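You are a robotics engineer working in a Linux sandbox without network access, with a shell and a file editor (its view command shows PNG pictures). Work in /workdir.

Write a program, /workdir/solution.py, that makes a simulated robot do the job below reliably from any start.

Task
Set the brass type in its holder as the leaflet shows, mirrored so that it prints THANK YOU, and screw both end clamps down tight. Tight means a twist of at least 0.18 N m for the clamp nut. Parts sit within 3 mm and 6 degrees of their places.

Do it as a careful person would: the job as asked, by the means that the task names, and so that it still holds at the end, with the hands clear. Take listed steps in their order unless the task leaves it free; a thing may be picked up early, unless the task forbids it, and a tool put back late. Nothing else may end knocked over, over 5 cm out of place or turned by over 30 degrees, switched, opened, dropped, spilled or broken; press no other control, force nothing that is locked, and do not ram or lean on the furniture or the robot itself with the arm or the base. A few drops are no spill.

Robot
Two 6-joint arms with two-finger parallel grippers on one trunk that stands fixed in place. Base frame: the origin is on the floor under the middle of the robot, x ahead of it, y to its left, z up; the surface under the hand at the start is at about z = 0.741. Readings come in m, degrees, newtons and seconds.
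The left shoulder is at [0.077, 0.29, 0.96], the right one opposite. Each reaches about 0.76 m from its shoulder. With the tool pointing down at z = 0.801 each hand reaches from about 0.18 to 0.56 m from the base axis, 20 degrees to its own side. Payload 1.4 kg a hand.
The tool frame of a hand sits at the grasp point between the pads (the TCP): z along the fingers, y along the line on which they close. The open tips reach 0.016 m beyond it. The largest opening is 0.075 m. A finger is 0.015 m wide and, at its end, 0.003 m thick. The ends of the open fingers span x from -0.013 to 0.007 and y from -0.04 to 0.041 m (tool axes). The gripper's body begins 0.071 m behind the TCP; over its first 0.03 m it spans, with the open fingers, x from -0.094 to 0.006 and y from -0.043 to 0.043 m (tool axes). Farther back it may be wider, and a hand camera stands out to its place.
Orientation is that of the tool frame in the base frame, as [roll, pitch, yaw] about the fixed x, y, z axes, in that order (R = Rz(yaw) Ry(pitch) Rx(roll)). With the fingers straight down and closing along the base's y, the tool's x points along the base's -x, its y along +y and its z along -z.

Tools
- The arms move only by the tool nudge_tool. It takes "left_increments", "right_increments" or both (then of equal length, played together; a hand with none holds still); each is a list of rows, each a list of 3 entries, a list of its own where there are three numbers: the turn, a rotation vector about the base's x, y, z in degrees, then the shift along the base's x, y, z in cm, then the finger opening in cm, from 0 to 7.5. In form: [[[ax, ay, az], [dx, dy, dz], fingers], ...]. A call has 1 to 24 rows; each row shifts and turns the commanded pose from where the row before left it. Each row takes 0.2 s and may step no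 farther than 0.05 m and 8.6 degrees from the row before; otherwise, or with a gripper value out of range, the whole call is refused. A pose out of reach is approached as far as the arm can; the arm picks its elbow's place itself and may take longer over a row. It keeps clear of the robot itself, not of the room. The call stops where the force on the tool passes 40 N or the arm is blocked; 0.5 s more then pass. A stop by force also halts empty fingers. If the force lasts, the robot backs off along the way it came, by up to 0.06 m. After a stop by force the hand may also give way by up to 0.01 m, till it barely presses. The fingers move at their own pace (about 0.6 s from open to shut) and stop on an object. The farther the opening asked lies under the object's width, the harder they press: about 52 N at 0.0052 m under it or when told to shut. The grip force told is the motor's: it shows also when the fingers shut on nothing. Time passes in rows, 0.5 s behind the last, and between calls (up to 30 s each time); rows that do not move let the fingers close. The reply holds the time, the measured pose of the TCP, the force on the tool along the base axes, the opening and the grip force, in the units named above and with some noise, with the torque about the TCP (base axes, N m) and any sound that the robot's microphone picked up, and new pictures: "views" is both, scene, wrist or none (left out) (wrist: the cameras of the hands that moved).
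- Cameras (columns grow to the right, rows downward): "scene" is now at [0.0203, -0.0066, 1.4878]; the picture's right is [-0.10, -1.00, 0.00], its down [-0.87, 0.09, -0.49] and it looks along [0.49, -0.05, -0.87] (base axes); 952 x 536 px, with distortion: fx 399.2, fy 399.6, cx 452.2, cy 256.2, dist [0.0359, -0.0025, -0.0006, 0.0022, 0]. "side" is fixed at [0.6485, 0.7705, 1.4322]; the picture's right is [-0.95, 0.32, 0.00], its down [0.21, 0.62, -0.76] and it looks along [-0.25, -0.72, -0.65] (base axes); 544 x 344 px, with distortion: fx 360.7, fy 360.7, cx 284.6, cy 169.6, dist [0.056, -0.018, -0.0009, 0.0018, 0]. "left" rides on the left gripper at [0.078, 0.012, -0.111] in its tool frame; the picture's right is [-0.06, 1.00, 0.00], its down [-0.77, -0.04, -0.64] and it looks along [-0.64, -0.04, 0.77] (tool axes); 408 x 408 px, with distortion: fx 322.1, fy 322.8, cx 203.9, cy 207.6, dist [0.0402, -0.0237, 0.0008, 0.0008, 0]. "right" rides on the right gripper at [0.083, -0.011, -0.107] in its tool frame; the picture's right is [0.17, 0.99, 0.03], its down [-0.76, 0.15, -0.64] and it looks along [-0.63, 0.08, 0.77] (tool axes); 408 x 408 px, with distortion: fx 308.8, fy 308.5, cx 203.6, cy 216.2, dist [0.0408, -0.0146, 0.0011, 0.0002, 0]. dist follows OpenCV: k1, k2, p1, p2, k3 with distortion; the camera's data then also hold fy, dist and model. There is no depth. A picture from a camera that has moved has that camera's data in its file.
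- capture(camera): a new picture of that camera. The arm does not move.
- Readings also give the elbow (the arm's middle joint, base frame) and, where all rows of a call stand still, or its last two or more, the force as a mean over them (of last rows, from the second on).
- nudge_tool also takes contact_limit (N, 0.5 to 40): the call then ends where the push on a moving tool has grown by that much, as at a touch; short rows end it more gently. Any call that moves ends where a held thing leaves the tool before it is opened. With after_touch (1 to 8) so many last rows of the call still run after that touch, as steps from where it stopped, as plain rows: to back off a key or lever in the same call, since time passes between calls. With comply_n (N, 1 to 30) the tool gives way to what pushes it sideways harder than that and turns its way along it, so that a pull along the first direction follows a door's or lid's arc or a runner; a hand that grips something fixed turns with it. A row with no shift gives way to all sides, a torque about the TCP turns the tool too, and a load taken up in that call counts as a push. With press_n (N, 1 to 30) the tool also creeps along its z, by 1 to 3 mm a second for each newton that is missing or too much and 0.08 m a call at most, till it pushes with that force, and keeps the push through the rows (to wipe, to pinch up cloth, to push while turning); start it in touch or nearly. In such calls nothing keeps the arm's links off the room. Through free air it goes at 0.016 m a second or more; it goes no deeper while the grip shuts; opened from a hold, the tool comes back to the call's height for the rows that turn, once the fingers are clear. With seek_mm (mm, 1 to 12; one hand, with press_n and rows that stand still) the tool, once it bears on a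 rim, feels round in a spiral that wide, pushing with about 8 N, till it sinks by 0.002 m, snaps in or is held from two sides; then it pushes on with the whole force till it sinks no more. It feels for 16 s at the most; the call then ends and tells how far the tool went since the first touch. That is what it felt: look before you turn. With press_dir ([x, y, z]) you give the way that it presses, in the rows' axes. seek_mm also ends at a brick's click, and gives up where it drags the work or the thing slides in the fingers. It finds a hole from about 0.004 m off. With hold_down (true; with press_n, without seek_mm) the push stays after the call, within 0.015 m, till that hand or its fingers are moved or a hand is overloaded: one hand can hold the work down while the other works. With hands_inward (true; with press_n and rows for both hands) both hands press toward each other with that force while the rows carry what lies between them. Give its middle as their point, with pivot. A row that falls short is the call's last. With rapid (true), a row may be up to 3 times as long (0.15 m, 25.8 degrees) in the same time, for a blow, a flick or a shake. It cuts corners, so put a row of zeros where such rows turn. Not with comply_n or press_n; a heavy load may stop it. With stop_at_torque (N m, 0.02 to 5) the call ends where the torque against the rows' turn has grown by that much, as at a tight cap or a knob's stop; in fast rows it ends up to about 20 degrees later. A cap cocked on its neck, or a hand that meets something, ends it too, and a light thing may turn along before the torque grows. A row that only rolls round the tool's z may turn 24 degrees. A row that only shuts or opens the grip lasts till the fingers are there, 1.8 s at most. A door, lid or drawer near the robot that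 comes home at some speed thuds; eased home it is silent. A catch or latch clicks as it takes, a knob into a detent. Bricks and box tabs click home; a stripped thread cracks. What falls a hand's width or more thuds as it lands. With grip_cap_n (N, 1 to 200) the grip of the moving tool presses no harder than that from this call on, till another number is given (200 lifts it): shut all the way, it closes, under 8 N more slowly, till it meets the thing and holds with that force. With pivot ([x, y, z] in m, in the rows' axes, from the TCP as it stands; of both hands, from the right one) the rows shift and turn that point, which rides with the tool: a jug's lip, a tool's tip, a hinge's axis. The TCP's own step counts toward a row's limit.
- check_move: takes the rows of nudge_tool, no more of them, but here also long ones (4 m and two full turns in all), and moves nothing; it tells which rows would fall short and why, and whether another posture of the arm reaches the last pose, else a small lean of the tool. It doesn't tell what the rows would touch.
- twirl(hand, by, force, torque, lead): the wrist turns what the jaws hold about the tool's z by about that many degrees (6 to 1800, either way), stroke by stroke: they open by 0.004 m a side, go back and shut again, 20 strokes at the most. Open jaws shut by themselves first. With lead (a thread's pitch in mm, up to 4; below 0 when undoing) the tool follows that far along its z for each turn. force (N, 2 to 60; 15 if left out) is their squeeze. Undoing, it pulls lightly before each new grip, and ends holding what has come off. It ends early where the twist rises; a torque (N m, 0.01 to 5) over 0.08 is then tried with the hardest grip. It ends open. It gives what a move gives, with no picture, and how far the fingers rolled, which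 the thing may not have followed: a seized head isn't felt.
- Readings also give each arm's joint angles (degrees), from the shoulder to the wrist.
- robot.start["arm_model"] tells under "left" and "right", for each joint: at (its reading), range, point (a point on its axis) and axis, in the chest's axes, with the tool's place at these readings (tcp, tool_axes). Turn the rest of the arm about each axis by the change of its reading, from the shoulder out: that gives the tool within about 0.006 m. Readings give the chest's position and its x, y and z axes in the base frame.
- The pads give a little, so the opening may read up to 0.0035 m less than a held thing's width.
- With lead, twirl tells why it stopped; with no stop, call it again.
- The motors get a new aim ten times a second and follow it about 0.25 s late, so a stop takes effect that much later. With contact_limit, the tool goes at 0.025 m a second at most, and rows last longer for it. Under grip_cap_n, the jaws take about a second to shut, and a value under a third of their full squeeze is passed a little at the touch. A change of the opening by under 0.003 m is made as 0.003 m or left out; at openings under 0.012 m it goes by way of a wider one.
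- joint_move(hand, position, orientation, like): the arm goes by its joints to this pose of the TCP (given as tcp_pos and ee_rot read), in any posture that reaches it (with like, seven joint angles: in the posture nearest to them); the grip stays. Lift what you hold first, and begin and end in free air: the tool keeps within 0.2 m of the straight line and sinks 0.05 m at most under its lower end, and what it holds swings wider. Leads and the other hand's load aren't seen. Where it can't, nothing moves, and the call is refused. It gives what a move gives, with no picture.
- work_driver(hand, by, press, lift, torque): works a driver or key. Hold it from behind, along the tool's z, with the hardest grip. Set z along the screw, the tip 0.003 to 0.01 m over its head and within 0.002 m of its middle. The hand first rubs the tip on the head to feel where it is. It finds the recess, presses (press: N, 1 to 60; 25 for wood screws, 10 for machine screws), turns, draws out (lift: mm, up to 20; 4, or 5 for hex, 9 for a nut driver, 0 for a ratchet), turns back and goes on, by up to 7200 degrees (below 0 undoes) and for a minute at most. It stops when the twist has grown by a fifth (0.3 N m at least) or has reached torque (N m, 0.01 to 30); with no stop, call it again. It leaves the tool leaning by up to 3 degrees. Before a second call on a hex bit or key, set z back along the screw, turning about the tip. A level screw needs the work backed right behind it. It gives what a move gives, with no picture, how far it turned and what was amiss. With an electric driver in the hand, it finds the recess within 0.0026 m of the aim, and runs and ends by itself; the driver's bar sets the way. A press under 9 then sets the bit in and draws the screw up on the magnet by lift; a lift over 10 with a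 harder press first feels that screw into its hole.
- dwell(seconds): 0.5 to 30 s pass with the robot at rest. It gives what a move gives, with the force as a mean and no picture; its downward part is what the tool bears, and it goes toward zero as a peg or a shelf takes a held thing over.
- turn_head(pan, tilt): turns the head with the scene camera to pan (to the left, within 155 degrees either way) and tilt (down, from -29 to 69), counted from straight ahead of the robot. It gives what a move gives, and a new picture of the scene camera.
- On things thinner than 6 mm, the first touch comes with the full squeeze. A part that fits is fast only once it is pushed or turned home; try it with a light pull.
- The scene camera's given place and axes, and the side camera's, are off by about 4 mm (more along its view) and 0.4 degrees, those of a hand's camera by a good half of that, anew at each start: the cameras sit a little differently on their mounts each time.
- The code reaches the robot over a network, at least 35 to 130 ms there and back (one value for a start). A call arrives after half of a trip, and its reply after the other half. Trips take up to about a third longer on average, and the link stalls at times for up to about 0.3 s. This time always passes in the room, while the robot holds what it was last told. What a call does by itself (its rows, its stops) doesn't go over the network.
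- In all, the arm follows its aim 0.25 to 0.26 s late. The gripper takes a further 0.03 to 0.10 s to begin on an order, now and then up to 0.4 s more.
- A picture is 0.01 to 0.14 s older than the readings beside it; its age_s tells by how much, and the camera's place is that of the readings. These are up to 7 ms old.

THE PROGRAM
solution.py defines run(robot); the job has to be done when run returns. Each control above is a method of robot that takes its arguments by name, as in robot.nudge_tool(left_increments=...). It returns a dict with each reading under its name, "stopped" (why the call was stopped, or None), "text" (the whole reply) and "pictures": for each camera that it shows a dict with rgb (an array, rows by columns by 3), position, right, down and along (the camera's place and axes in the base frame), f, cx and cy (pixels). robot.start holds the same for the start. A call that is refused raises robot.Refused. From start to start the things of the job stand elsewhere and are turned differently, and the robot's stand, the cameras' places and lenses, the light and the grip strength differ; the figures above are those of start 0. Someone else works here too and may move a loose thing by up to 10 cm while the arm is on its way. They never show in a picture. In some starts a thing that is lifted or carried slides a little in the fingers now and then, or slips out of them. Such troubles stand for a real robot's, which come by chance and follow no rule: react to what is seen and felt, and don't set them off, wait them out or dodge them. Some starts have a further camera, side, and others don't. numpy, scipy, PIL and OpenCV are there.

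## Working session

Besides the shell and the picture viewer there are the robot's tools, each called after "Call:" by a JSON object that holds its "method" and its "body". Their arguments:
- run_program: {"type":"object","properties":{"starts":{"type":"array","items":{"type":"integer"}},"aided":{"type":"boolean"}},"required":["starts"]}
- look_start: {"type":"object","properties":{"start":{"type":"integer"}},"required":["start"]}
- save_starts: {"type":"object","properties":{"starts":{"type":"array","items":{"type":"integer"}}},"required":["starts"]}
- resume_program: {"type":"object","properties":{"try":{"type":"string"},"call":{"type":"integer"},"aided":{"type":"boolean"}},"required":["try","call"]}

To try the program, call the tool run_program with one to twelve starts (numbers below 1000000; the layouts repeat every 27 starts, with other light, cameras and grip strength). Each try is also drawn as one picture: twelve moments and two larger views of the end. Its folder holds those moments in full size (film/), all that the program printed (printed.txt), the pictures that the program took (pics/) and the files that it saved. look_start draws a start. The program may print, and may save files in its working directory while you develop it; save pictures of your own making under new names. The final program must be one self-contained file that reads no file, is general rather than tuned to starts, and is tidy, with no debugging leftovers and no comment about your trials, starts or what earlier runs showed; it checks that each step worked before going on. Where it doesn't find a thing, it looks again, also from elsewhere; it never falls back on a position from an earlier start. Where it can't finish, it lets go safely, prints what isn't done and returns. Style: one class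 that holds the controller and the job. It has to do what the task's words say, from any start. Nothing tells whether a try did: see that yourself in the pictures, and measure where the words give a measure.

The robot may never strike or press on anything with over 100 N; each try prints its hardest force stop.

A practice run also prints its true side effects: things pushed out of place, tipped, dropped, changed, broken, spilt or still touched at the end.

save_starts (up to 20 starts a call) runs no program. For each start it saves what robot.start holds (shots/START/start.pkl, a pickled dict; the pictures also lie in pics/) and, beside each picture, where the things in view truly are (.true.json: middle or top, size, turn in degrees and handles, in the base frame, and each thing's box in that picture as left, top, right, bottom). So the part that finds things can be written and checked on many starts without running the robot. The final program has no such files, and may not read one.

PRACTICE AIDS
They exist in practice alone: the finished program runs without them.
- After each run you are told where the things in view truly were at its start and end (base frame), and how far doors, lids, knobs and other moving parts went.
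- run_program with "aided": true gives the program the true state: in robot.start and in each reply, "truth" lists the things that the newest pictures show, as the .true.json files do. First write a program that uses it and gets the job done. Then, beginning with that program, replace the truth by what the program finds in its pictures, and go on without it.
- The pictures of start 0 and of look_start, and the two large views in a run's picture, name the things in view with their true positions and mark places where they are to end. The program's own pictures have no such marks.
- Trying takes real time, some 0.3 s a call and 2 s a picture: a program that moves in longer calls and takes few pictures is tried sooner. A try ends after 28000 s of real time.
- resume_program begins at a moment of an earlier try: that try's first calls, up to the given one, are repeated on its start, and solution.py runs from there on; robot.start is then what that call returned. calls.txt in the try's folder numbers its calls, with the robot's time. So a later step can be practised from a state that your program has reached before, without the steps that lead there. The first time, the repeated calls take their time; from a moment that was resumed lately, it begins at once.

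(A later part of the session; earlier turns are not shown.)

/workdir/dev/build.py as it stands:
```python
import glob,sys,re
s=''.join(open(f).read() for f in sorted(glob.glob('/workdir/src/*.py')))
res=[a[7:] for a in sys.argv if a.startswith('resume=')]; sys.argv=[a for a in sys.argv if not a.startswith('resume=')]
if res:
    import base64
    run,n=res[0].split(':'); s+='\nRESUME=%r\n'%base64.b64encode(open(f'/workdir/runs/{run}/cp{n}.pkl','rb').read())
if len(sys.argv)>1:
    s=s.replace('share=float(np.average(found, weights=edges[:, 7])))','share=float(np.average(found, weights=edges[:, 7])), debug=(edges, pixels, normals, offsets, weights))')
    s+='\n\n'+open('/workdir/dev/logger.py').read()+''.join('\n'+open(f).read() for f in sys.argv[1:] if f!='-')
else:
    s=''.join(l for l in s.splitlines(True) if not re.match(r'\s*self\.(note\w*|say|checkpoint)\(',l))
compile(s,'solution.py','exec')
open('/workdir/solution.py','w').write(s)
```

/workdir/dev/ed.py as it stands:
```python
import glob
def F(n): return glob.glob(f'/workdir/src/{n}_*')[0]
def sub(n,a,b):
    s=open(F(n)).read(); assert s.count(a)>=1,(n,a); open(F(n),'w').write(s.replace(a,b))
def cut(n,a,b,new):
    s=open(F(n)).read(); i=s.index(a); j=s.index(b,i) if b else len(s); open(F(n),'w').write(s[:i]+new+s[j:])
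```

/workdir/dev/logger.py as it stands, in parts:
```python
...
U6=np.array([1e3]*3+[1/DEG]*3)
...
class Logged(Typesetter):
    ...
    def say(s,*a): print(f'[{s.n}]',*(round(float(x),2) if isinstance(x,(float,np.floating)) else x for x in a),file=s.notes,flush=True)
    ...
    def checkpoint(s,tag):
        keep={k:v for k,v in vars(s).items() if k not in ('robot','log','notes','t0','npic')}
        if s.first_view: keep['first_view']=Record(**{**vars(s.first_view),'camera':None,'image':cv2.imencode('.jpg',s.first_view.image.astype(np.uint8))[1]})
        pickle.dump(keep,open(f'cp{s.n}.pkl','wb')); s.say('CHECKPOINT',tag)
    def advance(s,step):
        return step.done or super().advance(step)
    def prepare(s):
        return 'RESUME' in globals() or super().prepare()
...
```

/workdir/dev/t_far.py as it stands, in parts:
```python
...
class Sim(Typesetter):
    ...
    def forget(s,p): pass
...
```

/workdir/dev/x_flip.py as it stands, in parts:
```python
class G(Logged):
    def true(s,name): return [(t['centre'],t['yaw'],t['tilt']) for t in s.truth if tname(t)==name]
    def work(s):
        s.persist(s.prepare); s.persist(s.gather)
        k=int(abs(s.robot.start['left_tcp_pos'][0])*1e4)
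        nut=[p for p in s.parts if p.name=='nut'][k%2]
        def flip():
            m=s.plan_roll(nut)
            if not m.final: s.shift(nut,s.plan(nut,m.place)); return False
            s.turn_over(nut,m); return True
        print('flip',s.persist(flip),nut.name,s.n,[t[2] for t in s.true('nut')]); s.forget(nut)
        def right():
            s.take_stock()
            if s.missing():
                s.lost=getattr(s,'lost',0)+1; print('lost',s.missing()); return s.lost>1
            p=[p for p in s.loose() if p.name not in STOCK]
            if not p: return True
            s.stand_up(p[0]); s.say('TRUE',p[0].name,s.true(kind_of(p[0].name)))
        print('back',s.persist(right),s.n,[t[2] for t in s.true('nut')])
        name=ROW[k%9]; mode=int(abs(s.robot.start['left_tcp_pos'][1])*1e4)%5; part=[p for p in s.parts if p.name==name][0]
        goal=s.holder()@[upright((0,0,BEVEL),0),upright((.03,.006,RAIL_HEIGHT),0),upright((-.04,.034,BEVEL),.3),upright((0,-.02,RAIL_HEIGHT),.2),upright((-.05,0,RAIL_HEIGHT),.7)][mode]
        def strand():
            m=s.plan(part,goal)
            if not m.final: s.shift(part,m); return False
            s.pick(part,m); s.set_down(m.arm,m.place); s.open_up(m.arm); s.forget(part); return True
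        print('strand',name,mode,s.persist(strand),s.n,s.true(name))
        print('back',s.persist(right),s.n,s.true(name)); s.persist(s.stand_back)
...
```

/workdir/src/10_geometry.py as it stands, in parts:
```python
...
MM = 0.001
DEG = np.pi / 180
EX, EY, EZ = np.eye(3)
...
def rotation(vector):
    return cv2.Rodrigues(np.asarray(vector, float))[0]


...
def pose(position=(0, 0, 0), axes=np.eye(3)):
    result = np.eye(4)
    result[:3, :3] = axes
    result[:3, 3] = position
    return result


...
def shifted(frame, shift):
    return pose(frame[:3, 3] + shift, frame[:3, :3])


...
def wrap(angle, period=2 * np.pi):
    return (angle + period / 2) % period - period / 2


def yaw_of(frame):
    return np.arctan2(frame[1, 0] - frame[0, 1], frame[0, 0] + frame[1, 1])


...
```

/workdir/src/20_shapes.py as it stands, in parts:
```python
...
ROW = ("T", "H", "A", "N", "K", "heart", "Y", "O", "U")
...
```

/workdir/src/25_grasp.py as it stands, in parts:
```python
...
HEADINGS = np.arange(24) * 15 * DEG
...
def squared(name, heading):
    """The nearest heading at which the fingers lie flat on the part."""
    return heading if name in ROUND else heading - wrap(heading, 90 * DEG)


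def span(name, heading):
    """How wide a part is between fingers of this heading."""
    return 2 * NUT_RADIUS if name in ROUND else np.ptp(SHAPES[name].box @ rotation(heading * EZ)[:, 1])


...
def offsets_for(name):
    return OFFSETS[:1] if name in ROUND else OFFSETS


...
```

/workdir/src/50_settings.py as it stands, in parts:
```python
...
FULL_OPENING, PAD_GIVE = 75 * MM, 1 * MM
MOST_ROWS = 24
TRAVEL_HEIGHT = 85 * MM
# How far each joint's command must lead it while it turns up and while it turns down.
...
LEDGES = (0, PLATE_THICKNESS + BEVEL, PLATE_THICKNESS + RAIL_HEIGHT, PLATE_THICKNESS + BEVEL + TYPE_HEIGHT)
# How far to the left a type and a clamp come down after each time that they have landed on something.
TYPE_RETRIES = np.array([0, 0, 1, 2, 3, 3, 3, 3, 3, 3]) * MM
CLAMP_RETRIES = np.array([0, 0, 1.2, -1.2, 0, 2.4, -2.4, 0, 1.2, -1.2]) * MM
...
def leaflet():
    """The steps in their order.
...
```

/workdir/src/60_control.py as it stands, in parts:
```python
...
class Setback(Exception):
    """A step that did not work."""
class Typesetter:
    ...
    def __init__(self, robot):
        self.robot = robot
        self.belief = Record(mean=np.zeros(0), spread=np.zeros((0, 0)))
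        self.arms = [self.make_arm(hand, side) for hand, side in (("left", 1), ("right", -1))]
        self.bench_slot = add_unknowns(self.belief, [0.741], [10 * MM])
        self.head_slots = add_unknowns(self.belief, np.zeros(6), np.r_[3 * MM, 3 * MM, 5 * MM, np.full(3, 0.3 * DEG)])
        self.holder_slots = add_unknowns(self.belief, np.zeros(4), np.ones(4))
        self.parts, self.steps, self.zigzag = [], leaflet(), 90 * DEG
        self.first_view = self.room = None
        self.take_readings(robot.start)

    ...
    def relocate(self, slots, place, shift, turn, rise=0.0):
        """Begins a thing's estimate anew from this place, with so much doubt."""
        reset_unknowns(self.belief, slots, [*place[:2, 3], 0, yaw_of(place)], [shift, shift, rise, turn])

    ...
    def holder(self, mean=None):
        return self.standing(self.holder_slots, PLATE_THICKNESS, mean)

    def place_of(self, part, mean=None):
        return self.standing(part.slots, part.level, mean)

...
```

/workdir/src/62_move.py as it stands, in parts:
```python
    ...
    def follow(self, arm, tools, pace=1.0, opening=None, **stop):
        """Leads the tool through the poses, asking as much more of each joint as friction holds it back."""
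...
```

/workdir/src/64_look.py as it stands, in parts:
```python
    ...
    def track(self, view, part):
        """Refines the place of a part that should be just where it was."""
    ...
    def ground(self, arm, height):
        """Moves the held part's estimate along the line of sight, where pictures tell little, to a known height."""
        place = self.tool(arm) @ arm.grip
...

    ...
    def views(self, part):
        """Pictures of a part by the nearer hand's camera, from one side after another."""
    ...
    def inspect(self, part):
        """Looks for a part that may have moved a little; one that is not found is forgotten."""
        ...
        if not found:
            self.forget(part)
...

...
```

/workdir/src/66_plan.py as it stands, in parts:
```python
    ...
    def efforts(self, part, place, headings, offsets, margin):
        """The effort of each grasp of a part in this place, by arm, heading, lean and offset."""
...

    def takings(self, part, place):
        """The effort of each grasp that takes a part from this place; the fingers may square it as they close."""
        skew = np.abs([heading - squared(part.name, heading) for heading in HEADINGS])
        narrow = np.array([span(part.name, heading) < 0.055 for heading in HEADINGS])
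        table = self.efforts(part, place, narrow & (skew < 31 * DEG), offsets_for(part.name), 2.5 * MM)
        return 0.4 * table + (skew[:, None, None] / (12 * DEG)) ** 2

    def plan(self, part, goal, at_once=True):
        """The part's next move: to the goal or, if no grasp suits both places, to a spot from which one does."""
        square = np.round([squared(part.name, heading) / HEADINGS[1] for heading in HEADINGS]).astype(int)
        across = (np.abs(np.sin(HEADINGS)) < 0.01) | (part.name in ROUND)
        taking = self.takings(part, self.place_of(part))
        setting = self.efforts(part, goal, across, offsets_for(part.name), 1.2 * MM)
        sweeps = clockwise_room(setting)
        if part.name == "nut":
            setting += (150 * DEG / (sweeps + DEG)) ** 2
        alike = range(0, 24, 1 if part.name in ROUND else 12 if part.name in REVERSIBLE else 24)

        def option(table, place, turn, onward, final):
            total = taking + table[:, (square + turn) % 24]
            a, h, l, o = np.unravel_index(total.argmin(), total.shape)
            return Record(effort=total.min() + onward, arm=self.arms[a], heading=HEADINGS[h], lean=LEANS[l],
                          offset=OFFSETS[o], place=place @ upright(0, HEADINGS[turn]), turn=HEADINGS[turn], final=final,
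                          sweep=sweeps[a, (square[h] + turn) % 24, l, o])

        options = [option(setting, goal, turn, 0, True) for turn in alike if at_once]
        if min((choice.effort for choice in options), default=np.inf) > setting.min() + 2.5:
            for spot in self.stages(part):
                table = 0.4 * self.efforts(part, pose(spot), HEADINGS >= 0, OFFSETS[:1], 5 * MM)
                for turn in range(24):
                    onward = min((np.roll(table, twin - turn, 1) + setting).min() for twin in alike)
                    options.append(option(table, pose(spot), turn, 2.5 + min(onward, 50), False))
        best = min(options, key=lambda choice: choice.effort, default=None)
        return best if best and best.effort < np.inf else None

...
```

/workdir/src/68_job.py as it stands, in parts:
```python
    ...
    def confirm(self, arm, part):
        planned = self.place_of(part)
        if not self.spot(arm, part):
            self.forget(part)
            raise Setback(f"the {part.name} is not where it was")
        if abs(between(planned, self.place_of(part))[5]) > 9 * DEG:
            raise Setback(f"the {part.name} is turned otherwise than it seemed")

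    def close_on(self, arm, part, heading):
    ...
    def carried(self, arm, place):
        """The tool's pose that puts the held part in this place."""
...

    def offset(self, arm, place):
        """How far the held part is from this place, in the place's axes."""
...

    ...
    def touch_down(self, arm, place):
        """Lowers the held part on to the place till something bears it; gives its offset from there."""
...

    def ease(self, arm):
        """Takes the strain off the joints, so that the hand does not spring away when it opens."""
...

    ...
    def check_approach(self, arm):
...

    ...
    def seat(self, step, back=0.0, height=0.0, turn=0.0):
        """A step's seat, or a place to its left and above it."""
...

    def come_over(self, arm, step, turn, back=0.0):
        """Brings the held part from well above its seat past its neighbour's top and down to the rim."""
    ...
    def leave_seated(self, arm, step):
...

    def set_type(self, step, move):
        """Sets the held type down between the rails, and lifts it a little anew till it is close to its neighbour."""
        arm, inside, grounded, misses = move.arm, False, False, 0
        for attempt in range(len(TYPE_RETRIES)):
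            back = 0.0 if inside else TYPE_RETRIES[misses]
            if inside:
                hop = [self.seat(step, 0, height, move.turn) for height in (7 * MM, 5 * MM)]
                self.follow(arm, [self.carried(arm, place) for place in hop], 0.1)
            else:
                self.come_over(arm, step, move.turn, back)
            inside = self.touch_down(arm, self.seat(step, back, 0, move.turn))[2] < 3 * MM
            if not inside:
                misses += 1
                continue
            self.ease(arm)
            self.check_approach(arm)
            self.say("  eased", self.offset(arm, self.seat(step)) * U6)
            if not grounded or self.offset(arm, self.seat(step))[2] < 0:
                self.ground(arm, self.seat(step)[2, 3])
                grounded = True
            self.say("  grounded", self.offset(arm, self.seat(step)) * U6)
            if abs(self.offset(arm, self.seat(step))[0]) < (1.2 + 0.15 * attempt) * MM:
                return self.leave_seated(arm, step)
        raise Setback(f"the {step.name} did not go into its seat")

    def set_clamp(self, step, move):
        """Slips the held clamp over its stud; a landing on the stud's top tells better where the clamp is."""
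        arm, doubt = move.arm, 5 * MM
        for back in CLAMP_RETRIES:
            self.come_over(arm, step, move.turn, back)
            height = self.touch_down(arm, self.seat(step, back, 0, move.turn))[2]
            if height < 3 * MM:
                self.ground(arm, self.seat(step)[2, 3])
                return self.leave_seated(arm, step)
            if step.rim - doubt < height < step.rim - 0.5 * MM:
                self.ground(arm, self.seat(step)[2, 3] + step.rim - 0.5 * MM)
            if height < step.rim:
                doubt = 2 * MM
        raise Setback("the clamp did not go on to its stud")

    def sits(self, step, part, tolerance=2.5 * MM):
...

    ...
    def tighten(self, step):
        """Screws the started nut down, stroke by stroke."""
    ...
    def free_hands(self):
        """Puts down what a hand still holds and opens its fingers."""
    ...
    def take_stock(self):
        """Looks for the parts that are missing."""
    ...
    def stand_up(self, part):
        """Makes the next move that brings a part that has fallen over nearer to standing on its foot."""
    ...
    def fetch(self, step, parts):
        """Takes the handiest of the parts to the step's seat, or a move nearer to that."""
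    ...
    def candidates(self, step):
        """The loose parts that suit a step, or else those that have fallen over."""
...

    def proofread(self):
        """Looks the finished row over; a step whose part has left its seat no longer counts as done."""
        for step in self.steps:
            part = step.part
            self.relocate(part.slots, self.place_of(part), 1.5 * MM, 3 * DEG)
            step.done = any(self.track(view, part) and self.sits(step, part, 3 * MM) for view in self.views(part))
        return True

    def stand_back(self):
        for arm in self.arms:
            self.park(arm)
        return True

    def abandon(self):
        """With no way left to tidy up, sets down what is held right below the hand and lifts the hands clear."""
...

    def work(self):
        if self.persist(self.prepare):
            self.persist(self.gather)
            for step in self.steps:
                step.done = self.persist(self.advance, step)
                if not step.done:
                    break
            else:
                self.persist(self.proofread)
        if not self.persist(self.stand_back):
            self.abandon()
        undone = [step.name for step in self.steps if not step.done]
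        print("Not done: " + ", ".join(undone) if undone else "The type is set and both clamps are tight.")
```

```bash
cd /workdir/dev; python3 - <<'E'
from ed import *
sub(60,"self.parts, self.steps, self.zigzag = [], leaflet(), 90 * DEG\n","self.parts, self.steps, self.fumbles, self.shaken, self.zigzag = [], leaflet(), [], False, 90 * DEG\n")
cut(66,"    def takings(","    def plan(",'''    def takings(self, part, place):
        """The effort of each grasp that takes a part from this place; the fingers may square it as they close.

        A heading at which the fingers have twice failed there is not tried again.
        """
        skew = np.abs([heading - squared(part.name, heading) for heading in HEADINGS])
        narrow = np.array([span(part.name, heading) < 52 * MM for heading in HEADINGS])
        fumbles = sum(np.abs(wrap(HEADINGS + yaw_of(place) - yaw_of(tool), np.pi)) < 8 * DEG
                      for tool in self.fumbles if np.linalg.norm((tool - place)[:2, 3]) < 30 * MM)
        table = self.efforts(part, place, narrow & (skew < 31 * DEG) & (fumbles < 2), offsets_for(part.name), 2.5 * MM)
        return 0.4 * table + (skew[:, None, None] / (12 * DEG)) ** 2

''')
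sub(68,'''            self.forget(part)
            raise Setback(f"the {part.name} was not gripped")
''','''            self.forget(part)
            self.fumbles.append(self.tool(arm))
            raise Setback(f"the {part.name} was not gripped")
        self.fumbles.clear()
''')
cut(68,"        arm, inside, grounded, misses = move.arm","    def set_clamp(",'''        arm, inside, grounded, misses = move.arm, False, False, 0
        for attempt in range(len(TYPE_RETRIES)):
            back = TYPE_RETRIES[0 if inside else misses]
            if inside:
                hop = [self.seat(step, back, height, move.turn) for height in (7 * MM, 5 * MM)]
                self.follow(arm, [self.carried(arm, place) for place in hop], 0.1)
            else:
                self.come_over(arm, step, move.turn, back)
            inside = self.touch_down(arm, self.seat(step, back, 0, move.turn))[2] < 3 * MM
            if not inside:
                misses += 1
                continue
            self.ease(arm)
            self.check_approach(arm)
            self.say("  eased", self.offset(arm, self.seat(step)) * U6)
            if not grounded or self.offset(arm, self.seat(step))[2] < 0:
                self.ground(arm, self.seat(step)[2, 3])
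                grounded = True
            self.say("  grounded", self.offset(arm, self.seat(step)) * U6)
            if abs(self.offset(arm, self.seat(step, TYPE_RETRIES[0]))[0]) < (1.2 + 0.15 * attempt) * MM:
                return self.leave_seated(arm, step)
        raise Setback(f"the {step.name} did not go into its seat")

''')
sub(50,'''# How far to the left a type and a clamp come down after each time that they have landed on something.
TYPE_RETRIES = np.array([0, 0, 1, 2,''','''# How far to the left of its seat a part comes down, at first and after each time that it has landed on something.
TYPE_RETRIES = np.array([0.3, 0.3, 1, 2,''')
cut(68,"    def advance(","    def prepare(",'''    def stays(self, step):
        """Looks whether the part of a finished step is still in its seat."""
        part = step.part
        self.relocate(part.slots, self.place_of(part), 1.5 * MM, 3 * DEG)
        return any(self.track(view, part) and self.sits(step, part, 3 * MM) for view in self.views(part))

    def review(self):
        """Takes back the last steps as far as a mishap has put their types out of their seats."""
        for step in reversed([step for step in self.steps if step.done]):
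            if step.name not in ROW or self.stays(step):
                break
            self.say("UNDONE", step.name)
            part, step.part, step.done = step.part, None, False
            self.inspect(part)
        self.shaken = False

    def advance(self):
        """Makes the next move of the first step that is left; True once that step is done."""
        self.take_stock()
        if self.shaken:
            self.review()
            return False
        step = next(step for step in self.steps if not step.done)
        if step.part is None:
            parts = self.candidates(step)
            if not parts:
                raise Setback(f"the {step.name} was not found")
            if parts[0].name == step.name:
                self.fetch(step, parts)
            else:
                self.stand_up(parts[0])
        if step.part and step.name == "nut":
            self.tighten(step)
        step.done = step.part is not None
        return step.done

    def persist(self, action):
        """Repeats an action, beginning anew after each setback, till it tells that it is done."""
        setbacks = 0
        for _ in range(MOST_MOVES):
            self.checkpoint(action.__name__ + " " + "".join([step.name for step in self.steps if not step.done][:1]))
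            try:
                self.free_hands()
                if action():
                    return True
            except (Setback, self.robot.Refused) as setback:
                self.say("SETBACK", setback)
                print(f"Setback: {setback}")
                setbacks, self.shaken = setbacks + 1, True
                if setbacks == MOST_SETBACKS:
                    break
        return False

''')
cut(68,"    def proofread(","    def stand_back(",'''    def proofread(self):
        """Looks the finished row over; a step whose part has left its seat no longer counts as done."""
        for step in self.steps:
            step.done = self.stays(step)
        return True

''')
cut(68,"    def work(",None,'''    def work(self):
        if self.persist(self.prepare):
            self.persist(self.gather)
            for _ in range(2 * len(self.steps)):
                if not self.persist(self.advance):
                    break
                if self.steps[-1].done:
                    self.persist(self.proofread)
                    break
        if not self.persist(self.stand_back):
            self.abandon()
        undone = [step.name for step in self.steps if not step.done]
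        print("Not done: " + ", ".join(undone) if undone else "The type is set and both clamps are tight.")
''')
sub(50,"MOST_ROWS = 24\n","MOST_ROWS, MOST_MOVES, MOST_SETBACKS = 24, 120, 20\n")
E
grep -n "def wrap" -A4 ../src/10*; grep -n "def yaw_of" -A3 ../src/10*; cat logger.py
```

```text
75:def wrap(angle, period=2 * np.pi):
76-    return (angle + period / 2) % period - period / 2
77-
78-
79-def yaw_of(frame):
79:def yaw_of(frame):
80-    return np.arctan2(frame[1, 0] - frame[0, 1], frame[0, 0] + frame[1, 1])
81-
82-
import pickle,traceback,copy,time
np.set_printoptions(precision=1,suppress=True,linewidth=220)
U6=np.array([1e3]*3+[1/DEG]*3)
def tname(t):
    n=t['name']; return 'nut' if 'nut' in n else 'clamp' if 'clamp' in n else 'heart' if 'heart' in n else n.split()[1].upper() if 'letter' in n else None
class Logged(Typesetter):
    def __init__(s,robot):
        s.log=[]; s.n=0; s.notes=open('notes.txt','w'); s.t=0; s.truth=[]; s.t0=time.time(); s.npic=0
        s.rec('start',{},robot.start); s.robot=robot
        if 'RESUME' not in globals(): super().__init__(robot)
        g=globals(); fs,fh=fit_shape,fit_holder; names={id(v):k for k,v in SHAPES.items()}
        def fs2(view,outline,guess,spread,blockers=()):
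            if id(outline) in names: s.log[-1].setdefault('args',[]).append((names[id(outline)],guess,spread,[*view.blockers,*blockers]))
            return fs(view,outline,guess,spread,blockers)
        def fh2(view,guess,spread,blockers):
            s.log[-1].setdefault('args',[]).append(('holder',guess,spread,[*view.blockers,*blockers])); return fh(view,guess,spread,blockers)
        g['fit_shape'],g['fit_holder']=fs2,fh2; am=assimilate
        def am2(*a,**k):
            ok=am(*a,**k)
            if not ok: s.say('GATED')
            return ok
        g['assimilate']=am2
    def say(s,*a): print(f'[{s.n}]',*(round(float(x),2) if isinstance(x,(float,np.floating)) else x for x in a),file=s.notes,flush=True)
    def rec(s,name,kw,r):
        d={k:v for k,v in r.items() if k!='pictures'}
        d['pictures']={c:{k:v for k,v in p.items() if k!='rgb'} for c,p in r['pictures'].items()}
        s.npic+=len(d['pictures'])
        if r.get('truth') and d['pictures']: s.truth=r['truth']
        s.log.append(dict(n=s.n,name=name,kw=kw,r=d,fits=[])); s.t=r.get('t',s.t)
        for l in r.get('text','').splitlines():
            if any(w in l.lower() for w in ('sound','heard','short','thud','crack','click')): s.say('TEXT',l[:200])
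    def call(s,control,**kw):
        s.n+=1; r=super().call(control,**kw); s.rec(control,kw,r)
        s.log[-1]['q']={a.hand:a.joints.copy() for a in s.arms}; s.log[-1]['tool']={a.hand:s.tool(a) for a in s.arms}
        return r
    def drive(s,arm,commands,*a,**k):
        try: return super().drive(arm,commands,*a,**k)
        finally: s.log[-1]['cmd']={a.hand:a.command.copy() for a in s.arms}; s.log[-1]['hand']=arm.hand
    def note(s,tag,fit,guess,view):
        fit.count=len(fit.debug[0]) if hasattr(fit,'debug') else 0
        s.say('    fit',tag,f'{fit.share:.2f}',fit.count,between(guess,fit.pose)*U6)
        if fit.count: s.log[-1]['fits'].append(dict(tag=tag,pose=fit.pose,px=project(view,apply(fit.pose,fit.debug[0][:,:3])).astype(np.float32),w=fit.debug[4].astype(np.float32),share=fit.share,guess=guess))
        s.log[-1]['camera']=view.camera(s.belief.mean); s.log[-1]['mount']={a.hand:a.mount for a in s.arms}; s.log[-1]['holder']=s.holder(); s.log[-1]['width']={a.hand:a.width for a in s.arms}
    def note_chart(s,b,covered,big,tall):
        im=b.image[:,:,::-1].clip(0,255).astype(np.uint8).copy(); im[big>0,0]=255; im[tall>0,2]=255; im[tall>0,1]//=2; im[covered>0,2]=200
        for p in loose_things(b,covered,big): r,c=map_cells(p); cv2.circle(im,(int(c),int(r)),10,(255,0,255),1)
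        cv2.imwrite(f'chart{s.n}.png',im.transpose(1,0,2)[::-1,::-1])
    def checkpoint(s,tag):
        keep={k:v for k,v in vars(s).items() if k not in ('robot','log','notes','t0','npic')}
        if s.first_view: keep['first_view']=Record(**{**vars(s.first_view),'camera':None,'image':cv2.imencode('.jpg',s.first_view.image.astype(np.uint8))[1]})
        pickle.dump(keep,open(f'cp{s.n}.pkl','wb')); s.say('CHECKPOINT',tag)
    def advance(s,step):
        return step.done or super().advance(step)
    def prepare(s):
        return 'RESUME' in globals() or super().prepare()
    def restore(s):
        import base64
        vars(s).update(pickle.loads(base64.b64decode(RESUME))); s.log[0]['n']=s.n
        v=s.first_view; v.image=cv2.imdecode(v.image,1).astype(np.float32); v.camera=lambda mean: v.pose@screw(mean[s.head_slots])
    def save(s):
        pickle.dump(s.log,open('log.pkl','wb')); print(f'calls {s.n} pics {s.npic} t {s.t:.0f} real {time.time()-s.t0:.0f} cpu {time.process_time():.0f}')
JOB=Logged
def run(robot):
    j=JOB(robot)
    if 'RESUME' in globals(): j.restore()
    try: j.work()
    except Exception: print(traceback.format_exc()[-700:])
    finally: j.save()
```

```bash
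cd /workdir/dev; python3 - <<'E'
from ed import *
sub(68,"self.fumbles.append(self.tool(arm))","self.fumbles.append(self.tool(arm) @ pose(0, rotation(np.pi * EY)))")
sub(66,'''yaw_of(tool), np.pi)) < 8 * DEG
                      for tool in self.fumbles if np.linalg.norm((tool - place)''','''yaw_of(grasp), np.pi)) < 8 * DEG
                      for grasp in self.fumbles if np.linalg.norm((grasp - place)''')
s=open('logger.py').read()
s=s.replace('''    def advance(s,step):
        return step.done or super().advance(step)
''','').replace("        import base64\n        vars(s)","        import base64\n        s.fumbles=[]; s.shaken=False\n        vars(s)")
open('logger.py','w').write(s)
open('x_review.py','w').write('''class G(Logged):
    trick=True
    def set_type(s,step,move):
        if not (s.trick and step.name=='A'): return super().set_type(step,move)
        seat=step.seat; step.seat=shifted(seat,-7*MM*EX)
        try: super().set_type(step,move)
        finally: step.seat=seat
        if step.part:
            s.trick=False; s.shaken=True
            s.belief.mean[step.part.slots[:2]]+=7*MM*s.holder()[:2,0]
JOB=G
''')
E
cd ..; python3 dev/build.py dev/x_review.py; awk 'length>120' src/*.py | grep -v "self.say\|self.note\|self.checkpoint"
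```

```text
(no output)
```

Call:
{"method": "run_program", "body": {"starts": [1016,1043,1070,1012,1013,1014,1015,1018,1019,1020,1021,1022], "aided": true}}

```text
start 1016: the program ran to its end; ended at 1849 s after 1263 calls; force stops 0; side effects: none; picture: runs/047_start1016/film.png
truly, at the start (base frame, m): letter t type middle [0.59, -0.015, 0.744], turned -92.0 degrees; letter h type middle [0.436, 0.405, 0.744], turned -6.0 degrees; letter a type middle [0.425, -0.01, 0.744], turned -72.0 degrees; letter n type middle [0.358, 0.242, 0.744], turned 49.0 degrees; letter k type middle [0.632, -0.097, 0.744], turned -86.0 degrees; heart type middle [0.611, -0.062, 0.744], turned 116.0 degrees; letter y type middle [0.419, 0.126, 0.744], turned 64.0 degrees; letter o type middle [0.467, -0.134, 0.744], turned 1.0 degrees; letter u type middle [0.622, 0.39, 0.744], turned -150.0 degrees; end clamp middle [0.547, -0.184, 0.738], turned 178.0 degrees; end clamp middle [0.693, -0.123, 0.738], turned -36.0 degrees; clamp nut middle [0.332, 0.128, 0.738], turned 9.0 degrees; clamp nut middle [0.426, 0.073, 0.738], turned -16.0 degrees
truly, at the end (base frame, m): letter t type middle [0.526, -0.011, 0.756], turned -90.0 degrees; letter h type middle [0.525, 0.005, 0.756], turned -90.0 degrees; letter a type middle [0.525, 0.023, 0.756], turned -90.0 degrees; letter n type middle [0.525, 0.042, 0.756], turned -90.0 degrees; letter k type middle [0.525, 0.059, 0.756], turned -90.0 degrees; heart type middle [0.525, 0.079, 0.756], turned -90.0 degrees; letter y type middle [0.525, 0.098, 0.756], turned -91.0 degrees; letter o type middle [0.525, 0.117, 0.756], turned 89.0 degrees; letter u type middle [0.525, 0.135, 0.756], turned -90.0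 degrees; end clamp middle [0.526, -0.045, 0.75], turned -90.0 degrees; end clamp middle [0.525, 0.17, 0.75], turned 90.0 degrees; clamp nut middle [0.525, 0.182, 0.761], turned -79.0 degrees; clamp nut middle [0.525, -0.058, 0.761], turned 165.0 degrees
Setback: stopped in row 8 (right hand): the held thing left the tool; the commanded pose is now the measured one
The type is set and both clamps are tight.
calls 1263 pics 187 t 1849 real 1904 cpu 62

start 1043: the program ran to its end; ended at 1860 s after 1296 calls; force stops 0; side effects: none; picture: runs/047_start1043/film.png
truly, at the start (base frame, m): letter t type middle [0.59, -0.015, 0.744], turned -92.0 degrees; letter h type middle [0.436, 0.405, 0.744], turned -6.0 degrees; letter a type middle [0.425, -0.01, 0.744], turned -72.0 degrees; letter n type middle [0.358, 0.242, 0.744], turned 49.0 degrees; letter k type middle [0.632, -0.097, 0.744], turned -86.0 degrees; heart type middle [0.611, -0.062, 0.744], turned 116.0 degrees; letter y type middle [0.419, 0.126, 0.744], turned 64.0 degrees; letter o type middle [0.467, -0.134, 0.744], turned 1.0 degrees; letter u type middle [0.622, 0.39, 0.744], turned -150.0 degrees; end clamp middle [0.547, -0.184, 0.738], turned 178.0 degrees; end clamp middle [0.693, -0.123, 0.738], turned -36.0 degrees; clamp nut middle [0.332, 0.128, 0.738], turned 9.0 degrees; clamp nut middle [0.426, 0.073, 0.738], turned -16.0 degrees
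truly, at the end (base frame, m): letter t type middle [0.525, -0.012, 0.756], turned -90.0 degrees; letter h type middle [0.525, 0.005, 0.756], turned -91.0 degrees; letter a type middle [0.525, 0.023, 0.756], turned -90.0 degrees; letter n type middle [0.525, 0.042, 0.756], turned -90.0 degrees; letter k type middle [0.525, 0.06, 0.756], turned -91.0 degrees; heart type middle [0.525, 0.079, 0.756], turned -91.0 degrees; letter y type middle [0.525, 0.098, 0.756], turned -91.0 degrees; letter o type middle [0.525, 0.117, 0.756], turned -91.0 degrees; letter u type middle [0.525, 0.135, 0.756], turned -91.0 degrees; end clamp middle [0.526, -0.045, 0.75], turned -89.0 degrees; end clamp middle [0.525, 0.169, 0.75], turned 89.0 degrees; clamp nut middle [0.525, 0.182, 0.761], turned -84.0 degrees; clamp nut middle [0.525, -0.058, 0.761], turned 155.0 degrees
The type is set and both clamps are tight.
calls 1296 pics 185 t 1860 real 1857 cpu 58

start 1070: the program ran to its end; ended at 1849 s after 1251 calls; force stops 0; side effects: none; picture: runs/047_start1070/film.png
truly, at the start (base frame, m): letter t type middle [0.59, -0.015, 0.744], turned -92.0 degrees; letter h type middle [0.436, 0.405, 0.744], turned -6.0 degrees; letter a type middle [0.425, -0.01, 0.744], turned -72.0 degrees; letter n type middle [0.358, 0.242, 0.744], turned 49.0 degrees; letter k type middle [0.632, -0.097, 0.744], turned -86.0 degrees; heart type middle [0.611, -0.062, 0.744], turned 116.0 degrees; letter y type middle [0.419, 0.126, 0.744], turned 64.0 degrees; letter o type middle [0.467, -0.134, 0.744], turned 1.0 degrees; letter u type middle [0.622, 0.39, 0.744], turned -150.0 degrees; end clamp middle [0.547, -0.184, 0.738], turned 178.0 degrees; end clamp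 middle [0.693, -0.123, 0.738], turned -36.0 degrees; clamp nut middle [0.332, 0.128, 0.738], turned 9.0 degrees; clamp nut middle [0.426, 0.073, 0.738], turned -16.0 degrees
truly, at the end (base frame, m): letter t type middle [0.526, -0.013, 0.756], turned -90.0 degrees; letter h type middle [0.525, 0.004, 0.756], turned -90.0 degrees; letter a type middle [0.525, 0.022, 0.756], turned -90.0 degrees; letter n type middle [0.525, 0.041, 0.756], turned -90.0 degrees; letter k type middle [0.525, 0.059, 0.756], turned -90.0 degrees; heart type middle [0.525, 0.079, 0.756], turned -90.0 degrees; letter y type middle [0.525, 0.099, 0.756], turned -90.0 degrees; letter o type middle [0.525, 0.118, 0.756], turned -90.0 degrees; letter u type middle [0.525, 0.136, 0.756], turned -90.0 degrees; end clamp middle [0.525, -0.046, 0.75], turned -90.0 degrees; end clamp middle [0.525, 0.17, 0.75], turned 90.0 degrees; clamp nut middle [0.525, 0.182, 0.761], turned -86.0 degrees; clamp nut middle [0.525, -0.058, 0.761], turned 167.0 degrees
The type is set and both clamps are tight.
calls 1251 pics 180 t 1849 real 1864 cpu 59

start 1012: the program ran to its end; ended at 1668 s after 1105 calls; force stops 0; side effects: none; picture: runs/047_start1012/film.png
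truly, at the start (base frame, m): letter t type middle [0.551, -0.04, 0.743], turned -19.0 degrees; letter h type middle [0.582, 0.216, 0.743], turned 169.0 degrees; letter a type middle [0.59, -0.289, 0.743], turned -13.0 degrees; letter n type middle [0.537, -0.138, 0.743], turned 17.0 degrees; letter k type middle [0.557, 0.136, 0.743], turned 25.0 degrees; heart type middle [0.534, 0.076, 0.743], turned 13.0 degrees; letter y type middle [0.328, -0.075, 0.743], turned 80.0 degrees; letter o type middle [0.574, -0.005, 0.743], turned 24.0 degrees; letter u type middle [0.32, 0.031, 0.743], turned 95.0 degrees; end clamp middle [0.593, -0.104, 0.737], turned 25.0 degrees; end clamp middle [0.431, 0.302, 0.737], turned -125.0 degrees; clamp nut middle [0.52, -0.293, 0.738], turned -168.0 degrees; clamp nut middle [0.349, -0.019, 0.738], turned 49.0 degrees
truly, at the end (base frame, m): letter t type middle [0.445, -0.039, 0.755], turned -95.0 degrees; letter h type middle [0.446, -0.023, 0.755], turned 85.0 degrees; letter a type middle [0.447, -0.005, 0.755], turned -94.0 degrees; letter n type middle [0.449, 0.013, 0.755], turned 86.0 degrees; letter k type middle [0.45, 0.03, 0.755], turned -95.0 degrees; heart type middle [0.451, 0.049, 0.755], turned -95.0 degrees; letter y type middle [0.453, 0.068, 0.755], turned -95.0 degrees; letter o type middle [0.455, 0.089, 0.755], turned 86.0 degrees; letter u type middle [0.456, 0.107, 0.755], turned -95.0 degrees; end clamp middle [0.459, 0.142, 0.749], turned 86.0 degrees; end clamp middle [0.442, -0.073, 0.749], turned -95.0 degrees; clamp nut middle [0.459, 0.154, 0.761], turned 95.0 degrees; clamp nut middle [0.441, -0.085, 0.761], turned -164.0 degrees; glitter jar middle [0.627, -0.559, 0.753], turned -150.0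 degrees
The type is set and both clamps are tight.
calls 1105 pics 168 t 1668 real 1697 cpu 58

start 1013: the program ran to its end; ended at 2017 s after 1175 calls; force stops 0; side effects: type nut on the floor; picture: runs/047_start1013/film.png
truly, at the start (base frame, m): letter t type middle [0.638, 0.343, 0.755], turned 99.0 degrees; letter h type middle [0.327, -0.001, 0.755], turned -42.0 degrees; letter a type middle [0.539, -0.058, 0.755], turned 46.0 degrees; letter n type middle [0.604, 0.104, 0.755], turned -154.0 degrees; letter k type middle [0.548, 0.059, 0.755], turned 167.0 degrees; heart type middle [0.389, 0.027, 0.755], turned 174.0 degrees; letter y type middle [0.593, -0.346, 0.755], turned 155.0 degrees; letter o type middle [0.456, 0.367, 0.755], turned -98.0 degrees; letter u type middle [0.315, -0.068, 0.755], turned -1.0 degrees; end clamp middle [0.431, -0.236, 0.749], turned 74.0 degrees; end clamp middle [0.523, 0.17, 0.749], turned -61.0 degrees; clamp nut middle [0.316, 0.14, 0.75], turned 100.0 degrees; clamp nut middle [0.417, -0.303, 0.75], turned 4.0 degrees; proof card middle [0.728, -0.236, 0.85], turned -93.0 degrees
truly, at the end (base frame, m): letter t type middle [0.638, 0.343, 0.755], turned 99.0 degrees; letter h type middle [0.327, -0.001, 0.755], turned -42.0 degrees; letter a type middle [0.539, -0.058, 0.755], turned 46.0 degrees; letter n type middle [0.604, 0.104, 0.755], turned -154.0 degrees; letter k type middle [0.548, 0.059, 0.755], turned 167.0 degrees; heart type middle [0.388, 0.026, 0.755], turned 177.0 degrees; letter y type middle [0.593, -0.346, 0.755], turned 155.0 degrees; letter o type middle [0.456, 0.367, 0.755], turned -98.0 degrees; letter u type middle [0.315, -0.068, 0.755],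 turned -1.0 degrees; end clamp middle [0.431, -0.236, 0.749], turned 74.0 degrees; end clamp middle [0.449, -0.042, 0.761], turned -93.0 degrees; clamp nut middle [0.811, -0.236, 0.017], turned -85.0 degrees; clamp nut middle [0.44, -0.271, 0.757], turned 29.0 degrees
Setback: stopped in row 5 (right hand): the held thing left the tool; the commanded pose is now the measured one
Setback: stopped in row 10 (right hand): the held thing left the tool; the commanded pose is now the measured one
Setback: the nut was not found
Setback: the nut was not found
Setback: the nut was not found
Setback: the nut was not found
Setback: the nut was not found
Setback: the nut was not found
Setback: the nut was not found
Setback: the nut was not found
Setback: the nut was not found
Setback: the nut was not found
Setback: the nut was not found
Setback: the nut was not found
Setback: the nut was not found
Setback: the nut was not found
Setback: the nut was not found
Setback: the nut was not found
Setback: the nut was not found
Setback: the nut was not found
Not done: nut, T, H, A, N, K, heart, Y, O, U, clamp, nut
calls 1175 pics 648 t 2017 real 1914 cpu 205

start 1014: the program ran to its end; ended at 1552 s after 1015 calls; force stops 0; side effects: none; picture: runs/047_start1014/film.png
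truly, at the start (base frame, m): letter t type middle [0.504, 0.357, 0.752], turned 118.0 degrees; letter h type middle [0.531, -0.263, 0.752], turned -51.0 degrees; letter a type middle [0.569, 0.316, 0.752], turned -42.0 degrees; letter n type middle [0.604, 0.073, 0.752], turned 148.0 degrees; letter k type middle [0.496, 0.056, 0.752], turned -59.0 degrees; heart type middle [0.567, 0.043, 0.752], turned -53.0 degrees; letter y type middle [0.515, 0.137, 0.752], turned -135.0 degrees; letter o type middle [0.452, -0.166, 0.752], turned 132.0 degrees; letter u type middle [0.377, -0.046, 0.752], turned 16.0 degrees; end clamp middle [0.36, 0.097, 0.746], turned -135.0 degrees; end clamp middle [0.492, 0.257, 0.746], turned 67.0 degrees; clamp nut middle [0.513, -0.033, 0.746], turned 70.0 degrees; clamp nut middle [0.324, -0.183, 0.746], turned -83.0 degrees; leaflet middle [0.752, 0.278, 0.873], turned -89.0 degrees
truly, at the end (base frame, m): letter t type middle [0.443, -0.04, 0.764], turned -87.0 degrees; letter h type middle [0.442, -0.024, 0.764], turned 94.0 degrees; letter a type middle [0.44, -0.005, 0.764], turned -86.0 degrees; letter n type middle [0.439, 0.013, 0.764], turned 93.0 degrees; letter k type middle [0.438, 0.03, 0.764], turned -87.0 degrees; heart type middle [0.437, 0.049, 0.764], turned -87.0 degrees; letter y type middle [0.436, 0.069, 0.764], turned -87.0 degrees; letter o type middle [0.434, 0.087, 0.764], turned -87.0 degrees; letter u type middle [0.433, 0.106, 0.764], turned -87.0 degrees; end clamp middle [0.445, -0.074, 0.758], turned -86.0 degrees; end clamp middle [0.43, 0.14, 0.758], turned 94.0 degrees; clamp nut middle [0.43, 0.153, 0.769], turned 0.0 degrees; clamp nut middle [0.446, -0.086, 0.769], turned 95.0 degrees
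The type is set and both clamps are tight.
calls 1015 pics 151 t 1552 real 1577 cpu 50

start 1015: the program ran to its end; ended at 2153 s after 1434 calls; force stops 0; side effects: none; picture: runs/047_start1015/film.png
truly, at the start (base frame, m): letter t type middle [0.533, 0.342, 0.752], turned -50.0 degrees; letter h type middle [0.447, 0.2, 0.752], turned 169.0 degrees; letter a type middle [0.371, 0.108, 0.752], turned 94.0 degrees; letter n type middle [0.592, -0.194, 0.752], turned 162.0 degrees; letter k type middle [0.527, -0.057, 0.752], turned 24.0 degrees; heart type middle [0.321, -0.265, 0.752], turned 175.0 degrees; letter y type middle [0.538, 0.17, 0.752], turned -63.0 degrees; letter o type middle [0.352, -0.051, 0.752], turned -169.0 degrees; letter u type middle [0.372, 0.044, 0.752], turned -93.0 degrees; end clamp middle [0.509, -0.405, 0.745], turned 145.0 degrees; end clamp middle [0.299, 0.14, 0.745], turned 89.0 degrees; clamp nut middle [0.35, -0.091, 0.746], turned 53.0 degrees; clamp nut middle [0.461, -0.328, 0.746], turned 38.0 degrees
truly, at the end (base frame, m): letter t type middle [0.451, -0.092, 0.764], turned -92.0 degrees; letter h type middle [0.451, -0.076, 0.764], turned 88.0 degrees; letter a type middle [0.452, -0.058, 0.764], turned -92.0 degrees; letter n type middle [0.453, -0.04, 0.764], turned -92.0 degrees; letter k type middle [0.453, -0.023, 0.764], turned -91.0 degrees; heart type middle [0.454, -0.003, 0.764], turned -92.0 degrees; letter y type middle [0.454, 0.017, 0.764], turned -91.0 degrees; letter o type middle [0.455, 0.036, 0.764], turned -91.0 degrees; letter u type middle [0.455, 0.056, 0.764], turned -92.0 degrees; end clamp middle [0.449, -0.126, 0.757], turned -92.0 degrees; end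 clamp middle [0.456, 0.09, 0.757], turned 88.0 degrees; clamp nut middle [0.45, -0.137, 0.769], turned -107.0 degrees; clamp nut middle [0.457, 0.102, 0.769], turned -55.0 degrees; glitter jar middle [0.626, -0.604, 0.768], turned -88.0 degrees
Setback: stopped in row 6 (right hand): the held thing left the tool; the commanded pose is now the measured one
Setback: stopped in row 8 (left hand): the held thing left the tool; the commanded pose is now the measured one
The type is set and both clamps are tight.
calls 1434 pics 232 t 2153 real 2088 cpu 77

start 1018: the program ran to its end; ended at 1822 s after 1290 calls; force stops 0; side effects: none; picture: runs/047_start1018/film.png
truly, at the start (base frame, m): letter t type middle [0.516, -0.186, 0.758], turned -96.0 degrees; letter h type middle [0.568, 0.42, 0.758], turned 157.0 degrees; letter a type middle [0.523, 0.33, 0.758], turned -74.0 degrees; letter n type middle [0.405, 0.328, 0.758], turned 40.0 degrees; letter k type middle [0.623, -0.06, 0.758], turned 69.0 degrees; heart type middle [0.393, 0.145, 0.758], turned 166.0 degrees; letter y type middle [0.408, 0.034, 0.758], turned 151.0 degrees; letter o type middle [0.612, 0.012, 0.758], turned 138.0 degrees; letter u type middle [0.538, -0.095, 0.758], turned 150.0 degrees; end clamp middle [0.359, -0.141, 0.752], turned -96.0 degrees; end clamp middle [0.624, 0.397, 0.752], turned 50.0 degrees; clamp nut middle [0.553, 0.132, 0.753], turned -99.0 degrees; clamp nut middle [0.438, -0.067, 0.753], turned 13.0 degrees
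truly, at the end (base frame, m): letter t type middle [0.507, 0.072, 0.77], turned -88.0 degrees; letter h type middle [0.507, 0.089, 0.77], turned 92.0 degrees; letter a type middle [0.506, 0.107, 0.77], turned -88.0 degrees; letter n type middle [0.505, 0.126, 0.77], turned 92.0 degrees; letter k type middle [0.505, 0.143, 0.77], turned -88.0 degrees; heart type middle [0.505, 0.162, 0.77], turned -88.0 degrees; letter y type middle [0.504, 0.182, 0.77], turned -88.0 degrees; letter o type middle [0.503, 0.2, 0.77], turned 92.0 degrees; letter u type middle [0.503, 0.219, 0.77], turned -88.0 degrees; end clamp middle [0.508, 0.039, 0.764], turned -89.0 degrees; end clamp middle [0.502, 0.253, 0.764], turned 93.0 degrees; clamp nut middle [0.501, 0.266, 0.776], turned 163.0 degrees; clamp nut middle [0.509, 0.027, 0.776], turned -151.0 degrees
The type is set and both clamps are tight.
calls 1290 pics 184 t 1822 real 1862 cpu 60

start 1019: the program ran to its end; ended at 1600 s after 1073 calls; force stops 0; side effects: none; picture: runs/047_start1019/film.png
truly, at the start (base frame, m): letter t type middle [0.453, -0.308, 0.742], turned -101.0 degrees; letter h type middle [0.446, 0.489, 0.742], turned 116.0 degrees; letter a type middle [0.442, -0.098, 0.742], turned -41.0 degrees; letter n type middle [0.334, -0.048, 0.742], turned 179.0 degrees; letter k type middle [0.448, 0.268, 0.742], turned -8.0 degrees; heart type middle [0.492, 0.226, 0.742], turned 162.0 degrees; letter y type middle [0.522, 0.32, 0.742], turned 108.0 degrees; letter o type middle [0.236, 0.11, 0.742], turned -54.0 degrees; letter u type middle [0.346, -0.203, 0.742], turned -39.0 degrees; end clamp middle [0.357, 0.148, 0.736], turned -138.0 degrees; end clamp middle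 [0.547, 0.098, 0.736], turned -117.0 degrees; clamp nut middle [0.494, -0.18, 0.737], turned -166.0 degrees; clamp nut middle [0.558, 0.002, 0.737], turned 138.0 degrees; leaflet middle [0.664, 0.36, 0.863], turned -84.0 degrees
truly, at the end (base frame, m): letter t type middle [0.462, 0.008, 0.754], turned -85.0 degrees; letter h type middle [0.461, 0.025, 0.754], turned -85.0 degrees; letter a type middle [0.459, 0.042, 0.754], turned -85.0 degrees; letter n type middle [0.458, 0.06, 0.754], turned -84.0 degrees; letter k type middle [0.456, 0.079, 0.754], turned -86.0 degrees; heart type middle [0.454, 0.099, 0.754], turned -85.0 degrees; letter y type middle [0.452, 0.118, 0.754], turned -85.0 degrees; letter o type middle [0.45, 0.137, 0.754], turned -85.0 degrees; letter u type middle [0.449, 0.155, 0.754], turned -84.0 degrees; end clamp middle [0.465, -0.025, 0.748], turned -85.0 degrees; end clamp middle [0.445, 0.189, 0.748], turned 96.0 degrees; clamp nut middle [0.467, -0.037, 0.76], turned 5.0 degrees; clamp nut middle [0.444, 0.201, 0.76], turned 66.0 degrees; leaflet middle [0.664, 0.36, 0.863], turned -84.0 degrees
Setback: the nut is not where it was
The type is set and both clamps are tight.
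calls 1073 pics 163 t 1600 real 1666 cpu 55

start 1020: the program ran to its end; ended at 1662 s after 1097 calls; force stops 0; side effects: none; picture: runs/047_start1020/film.png
truly, at the start (base frame, m): letter t type middle [0.413, -0.019, 0.753], turned 171.0 degrees; letter h type middle [0.594, -0.08, 0.753], turned -137.0 degrees; letter a type middle [0.62, 0.002, 0.753], turned 68.0 degrees; letter n type middle [0.555, 0.081, 0.753], turned -11.0 degrees; letter k type middle [0.364, 0.13, 0.753], turned -44.0 degrees; heart type middle [0.414, 0.021, 0.753], turned -14.0 degrees; letter y type middle [0.596, 0.316, 0.753], turned -64.0 degrees; letter o type middle [0.354, 0.304, 0.753], turned -117.0 degrees; letter u type middle [0.338, -0.151, 0.753], turned 162.0 degrees; end clamp middle [0.439, -0.355, 0.747], turned 115.0 degrees; end clamp middle [0.441, -0.246, 0.747], turned -144.0 degrees; clamp nut middle [0.491, 0.406, 0.747], turned -136.0 degrees; clamp nut middle [0.619, -0.136, 0.747], turned 90.0 degrees
truly, at the end (base frame, m): letter t type middle [0.483, -0.029, 0.765], turned -90.0 degrees; letter h type middle [0.483, -0.012, 0.765], turned -90.0 degrees; letter a type middle [0.483, 0.006, 0.765], turned -90.0 degrees; letter n type middle [0.483, 0.024, 0.765], turned -91.0 degrees; letter k type middle [0.483, 0.042, 0.765], turned -91.0 degrees; heart type middle [0.483, 0.061, 0.765], turned -91.0 degrees; letter y type middle [0.483, 0.081, 0.765], turned -90.0 degrees; letter o type middle [0.483, 0.099, 0.765], turned 90.0 degrees; letter u type middle [0.484, 0.117, 0.765], turned -90.0 degrees; end clamp middle [0.484, 0.151, 0.759], turned 90.0 degrees; end clamp middle [0.483, -0.062, 0.759], turned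 -90.0 degrees; clamp nut middle [0.483, 0.164, 0.77], turned 136.0 degrees; clamp nut middle [0.483, -0.075, 0.77], turned 15.0 degrees
The type is set and both clamps are tight.
calls 1097 pics 166 t 1662 real 1668 cpu 51

start 1021: the program ran to its end; ended at 1658 s after 1115 calls; force stops 0; side effects: none; picture: runs/047_start1021/film.png
truly, at the start (base frame, m): letter t type middle [0.64, 0.274, 0.756], turned -136.0 degrees; letter h type middle [0.399, 0.116, 0.756], turned 108.0 degrees; letter a type middle [0.354, 0.075, 0.756], turned -39.0 degrees; letter n type middle [0.561, 0.214, 0.756], turned -141.0 degrees; letter k type middle [0.362, 0.241, 0.756], turned -130.0 degrees; heart type middle [0.456, -0.197, 0.756], turned 138.0 degrees; letter y type middle [0.317, -0.015, 0.756], turned 149.0 degrees; letter o type middle [0.383, -0.032, 0.756], turned 31.0 degrees; letter u type middle [0.405, 0.055, 0.756], turned -50.0 degrees; end clamp middle [0.322, -0.252, 0.75], turned -153.0 degrees; end clamp middle [0.488, -0.325, 0.75], turned 151.0 degrees; clamp nut middle [0.558, 0.001, 0.75], turned -68.0 degrees; clamp nut middle [0.356, 0.372, 0.75], turned 143.0 degrees
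truly, at the end (base frame, m): letter t type middle [0.476, -0.001, 0.768], turned -94.0 degrees; letter h type middle [0.477, 0.015, 0.768], turned 86.0 degrees; letter a type middle [0.478, 0.033, 0.768], turned -94.0 degrees; letter n type middle [0.479, 0.051, 0.768], turned 85.0 degrees; letter k type middle [0.481, 0.069, 0.768], turned -95.0 degrees; heart type middle [0.482, 0.088, 0.768], turned -94.0 degrees; letter y type middle [0.483, 0.108, 0.768], turned -94.0 degrees; letter o type middle [0.485, 0.127, 0.768], turned -94.0 degrees; letter u type middle [0.486, 0.145, 0.768], turned -95.0 degrees; end clamp middle [0.473, -0.035, 0.762], turned -94.0 degrees; end clamp middle [0.489, 0.179, 0.762], turned 86.0 degrees; clamp nut middle [0.472, -0.047, 0.773], turned -165.0 degrees; clamp nut middle [0.49, 0.192, 0.773], turned 38.0 degrees
Setback: stopped in row 20 (left hand): the held thing left the tool; the commanded pose is now the measured one
The type is set and both clamps are tight.
calls 1115 pics 163 t 1658 real 1675 cpu 54

start 1022: the program ran to its end; ended at 1685 s after 1092 calls; force stops 0; side effects: none; picture: runs/047_start1022/film.png
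truly, at the start (base frame, m): letter t type middle [0.375, 0.173, 0.742], turned 96.0 degrees; letter h type middle [0.548, -0.246, 0.742], turned -71.0 degrees; letter a type middle [0.577, 0.301, 0.742], turned -83.0 degrees; letter n type middle [0.551, 0.078, 0.742], turned 105.0 degrees; letter k type middle [0.371, 0.1, 0.742], turned 180.0 degrees; heart type middle [0.58, -0.174, 0.742], turned 165.0 degrees; letter y type middle [0.62, 0.081, 0.742], turned -7.0 degrees; letter o type middle [0.641, -0.249, 0.742], turned -142.0 degrees; letter u type middle [0.614, 0.165, 0.742], turned -112.0 degrees; end clamp middle [0.619, -0.324, 0.736], turned -119.0 degrees; end clamp middle [0.454, 0.33, 0.736], turned -12.0 degrees; clamp nut middle [0.39, 0.006, 0.736], turned 145.0 degrees; clamp nut middle [0.375, -0.18, 0.736], turned -27.0 degrees; glitter jar middle [0.695, -0.521, 0.751], turned -93.0 degrees
truly, at the end (base frame, m): letter t type middle [0.478, -0.024, 0.754], turned -87.0 degrees; letter h type middle [0.477, -0.007, 0.754], turned 93.0 degrees; letter a type middle [0.476, 0.01, 0.754], turned -87.0 degrees; letter n type middle [0.475, 0.028, 0.754], turned 93.0 degrees; letter k type middle [0.475, 0.045, 0.754], turned -87.0 degrees; heart type middle [0.474, 0.064, 0.754], turned -87.0 degrees; letter y type middle [0.473, 0.084, 0.754], turned -87.0 degrees; letter o type middle [0.472, 0.104, 0.754], turned -87.0 degrees; letter u type middle [0.471, 0.122, 0.754], turned -88.0 degrees; end clamp middle [0.469, 0.157, 0.748], turned 92.0 degrees; end clamp middle [0.479, -0.057, 0.748], turned -87.0 degrees; clamp nut middle [0.469, 0.169, 0.759], turned 60.0 degrees; clamp nut middle [0.48, -0.07, 0.759], turned 159.0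 degrees
The type is set and both clamps are tight.
calls 1092 pics 159 t 1685 real 1669 cpu 52
```

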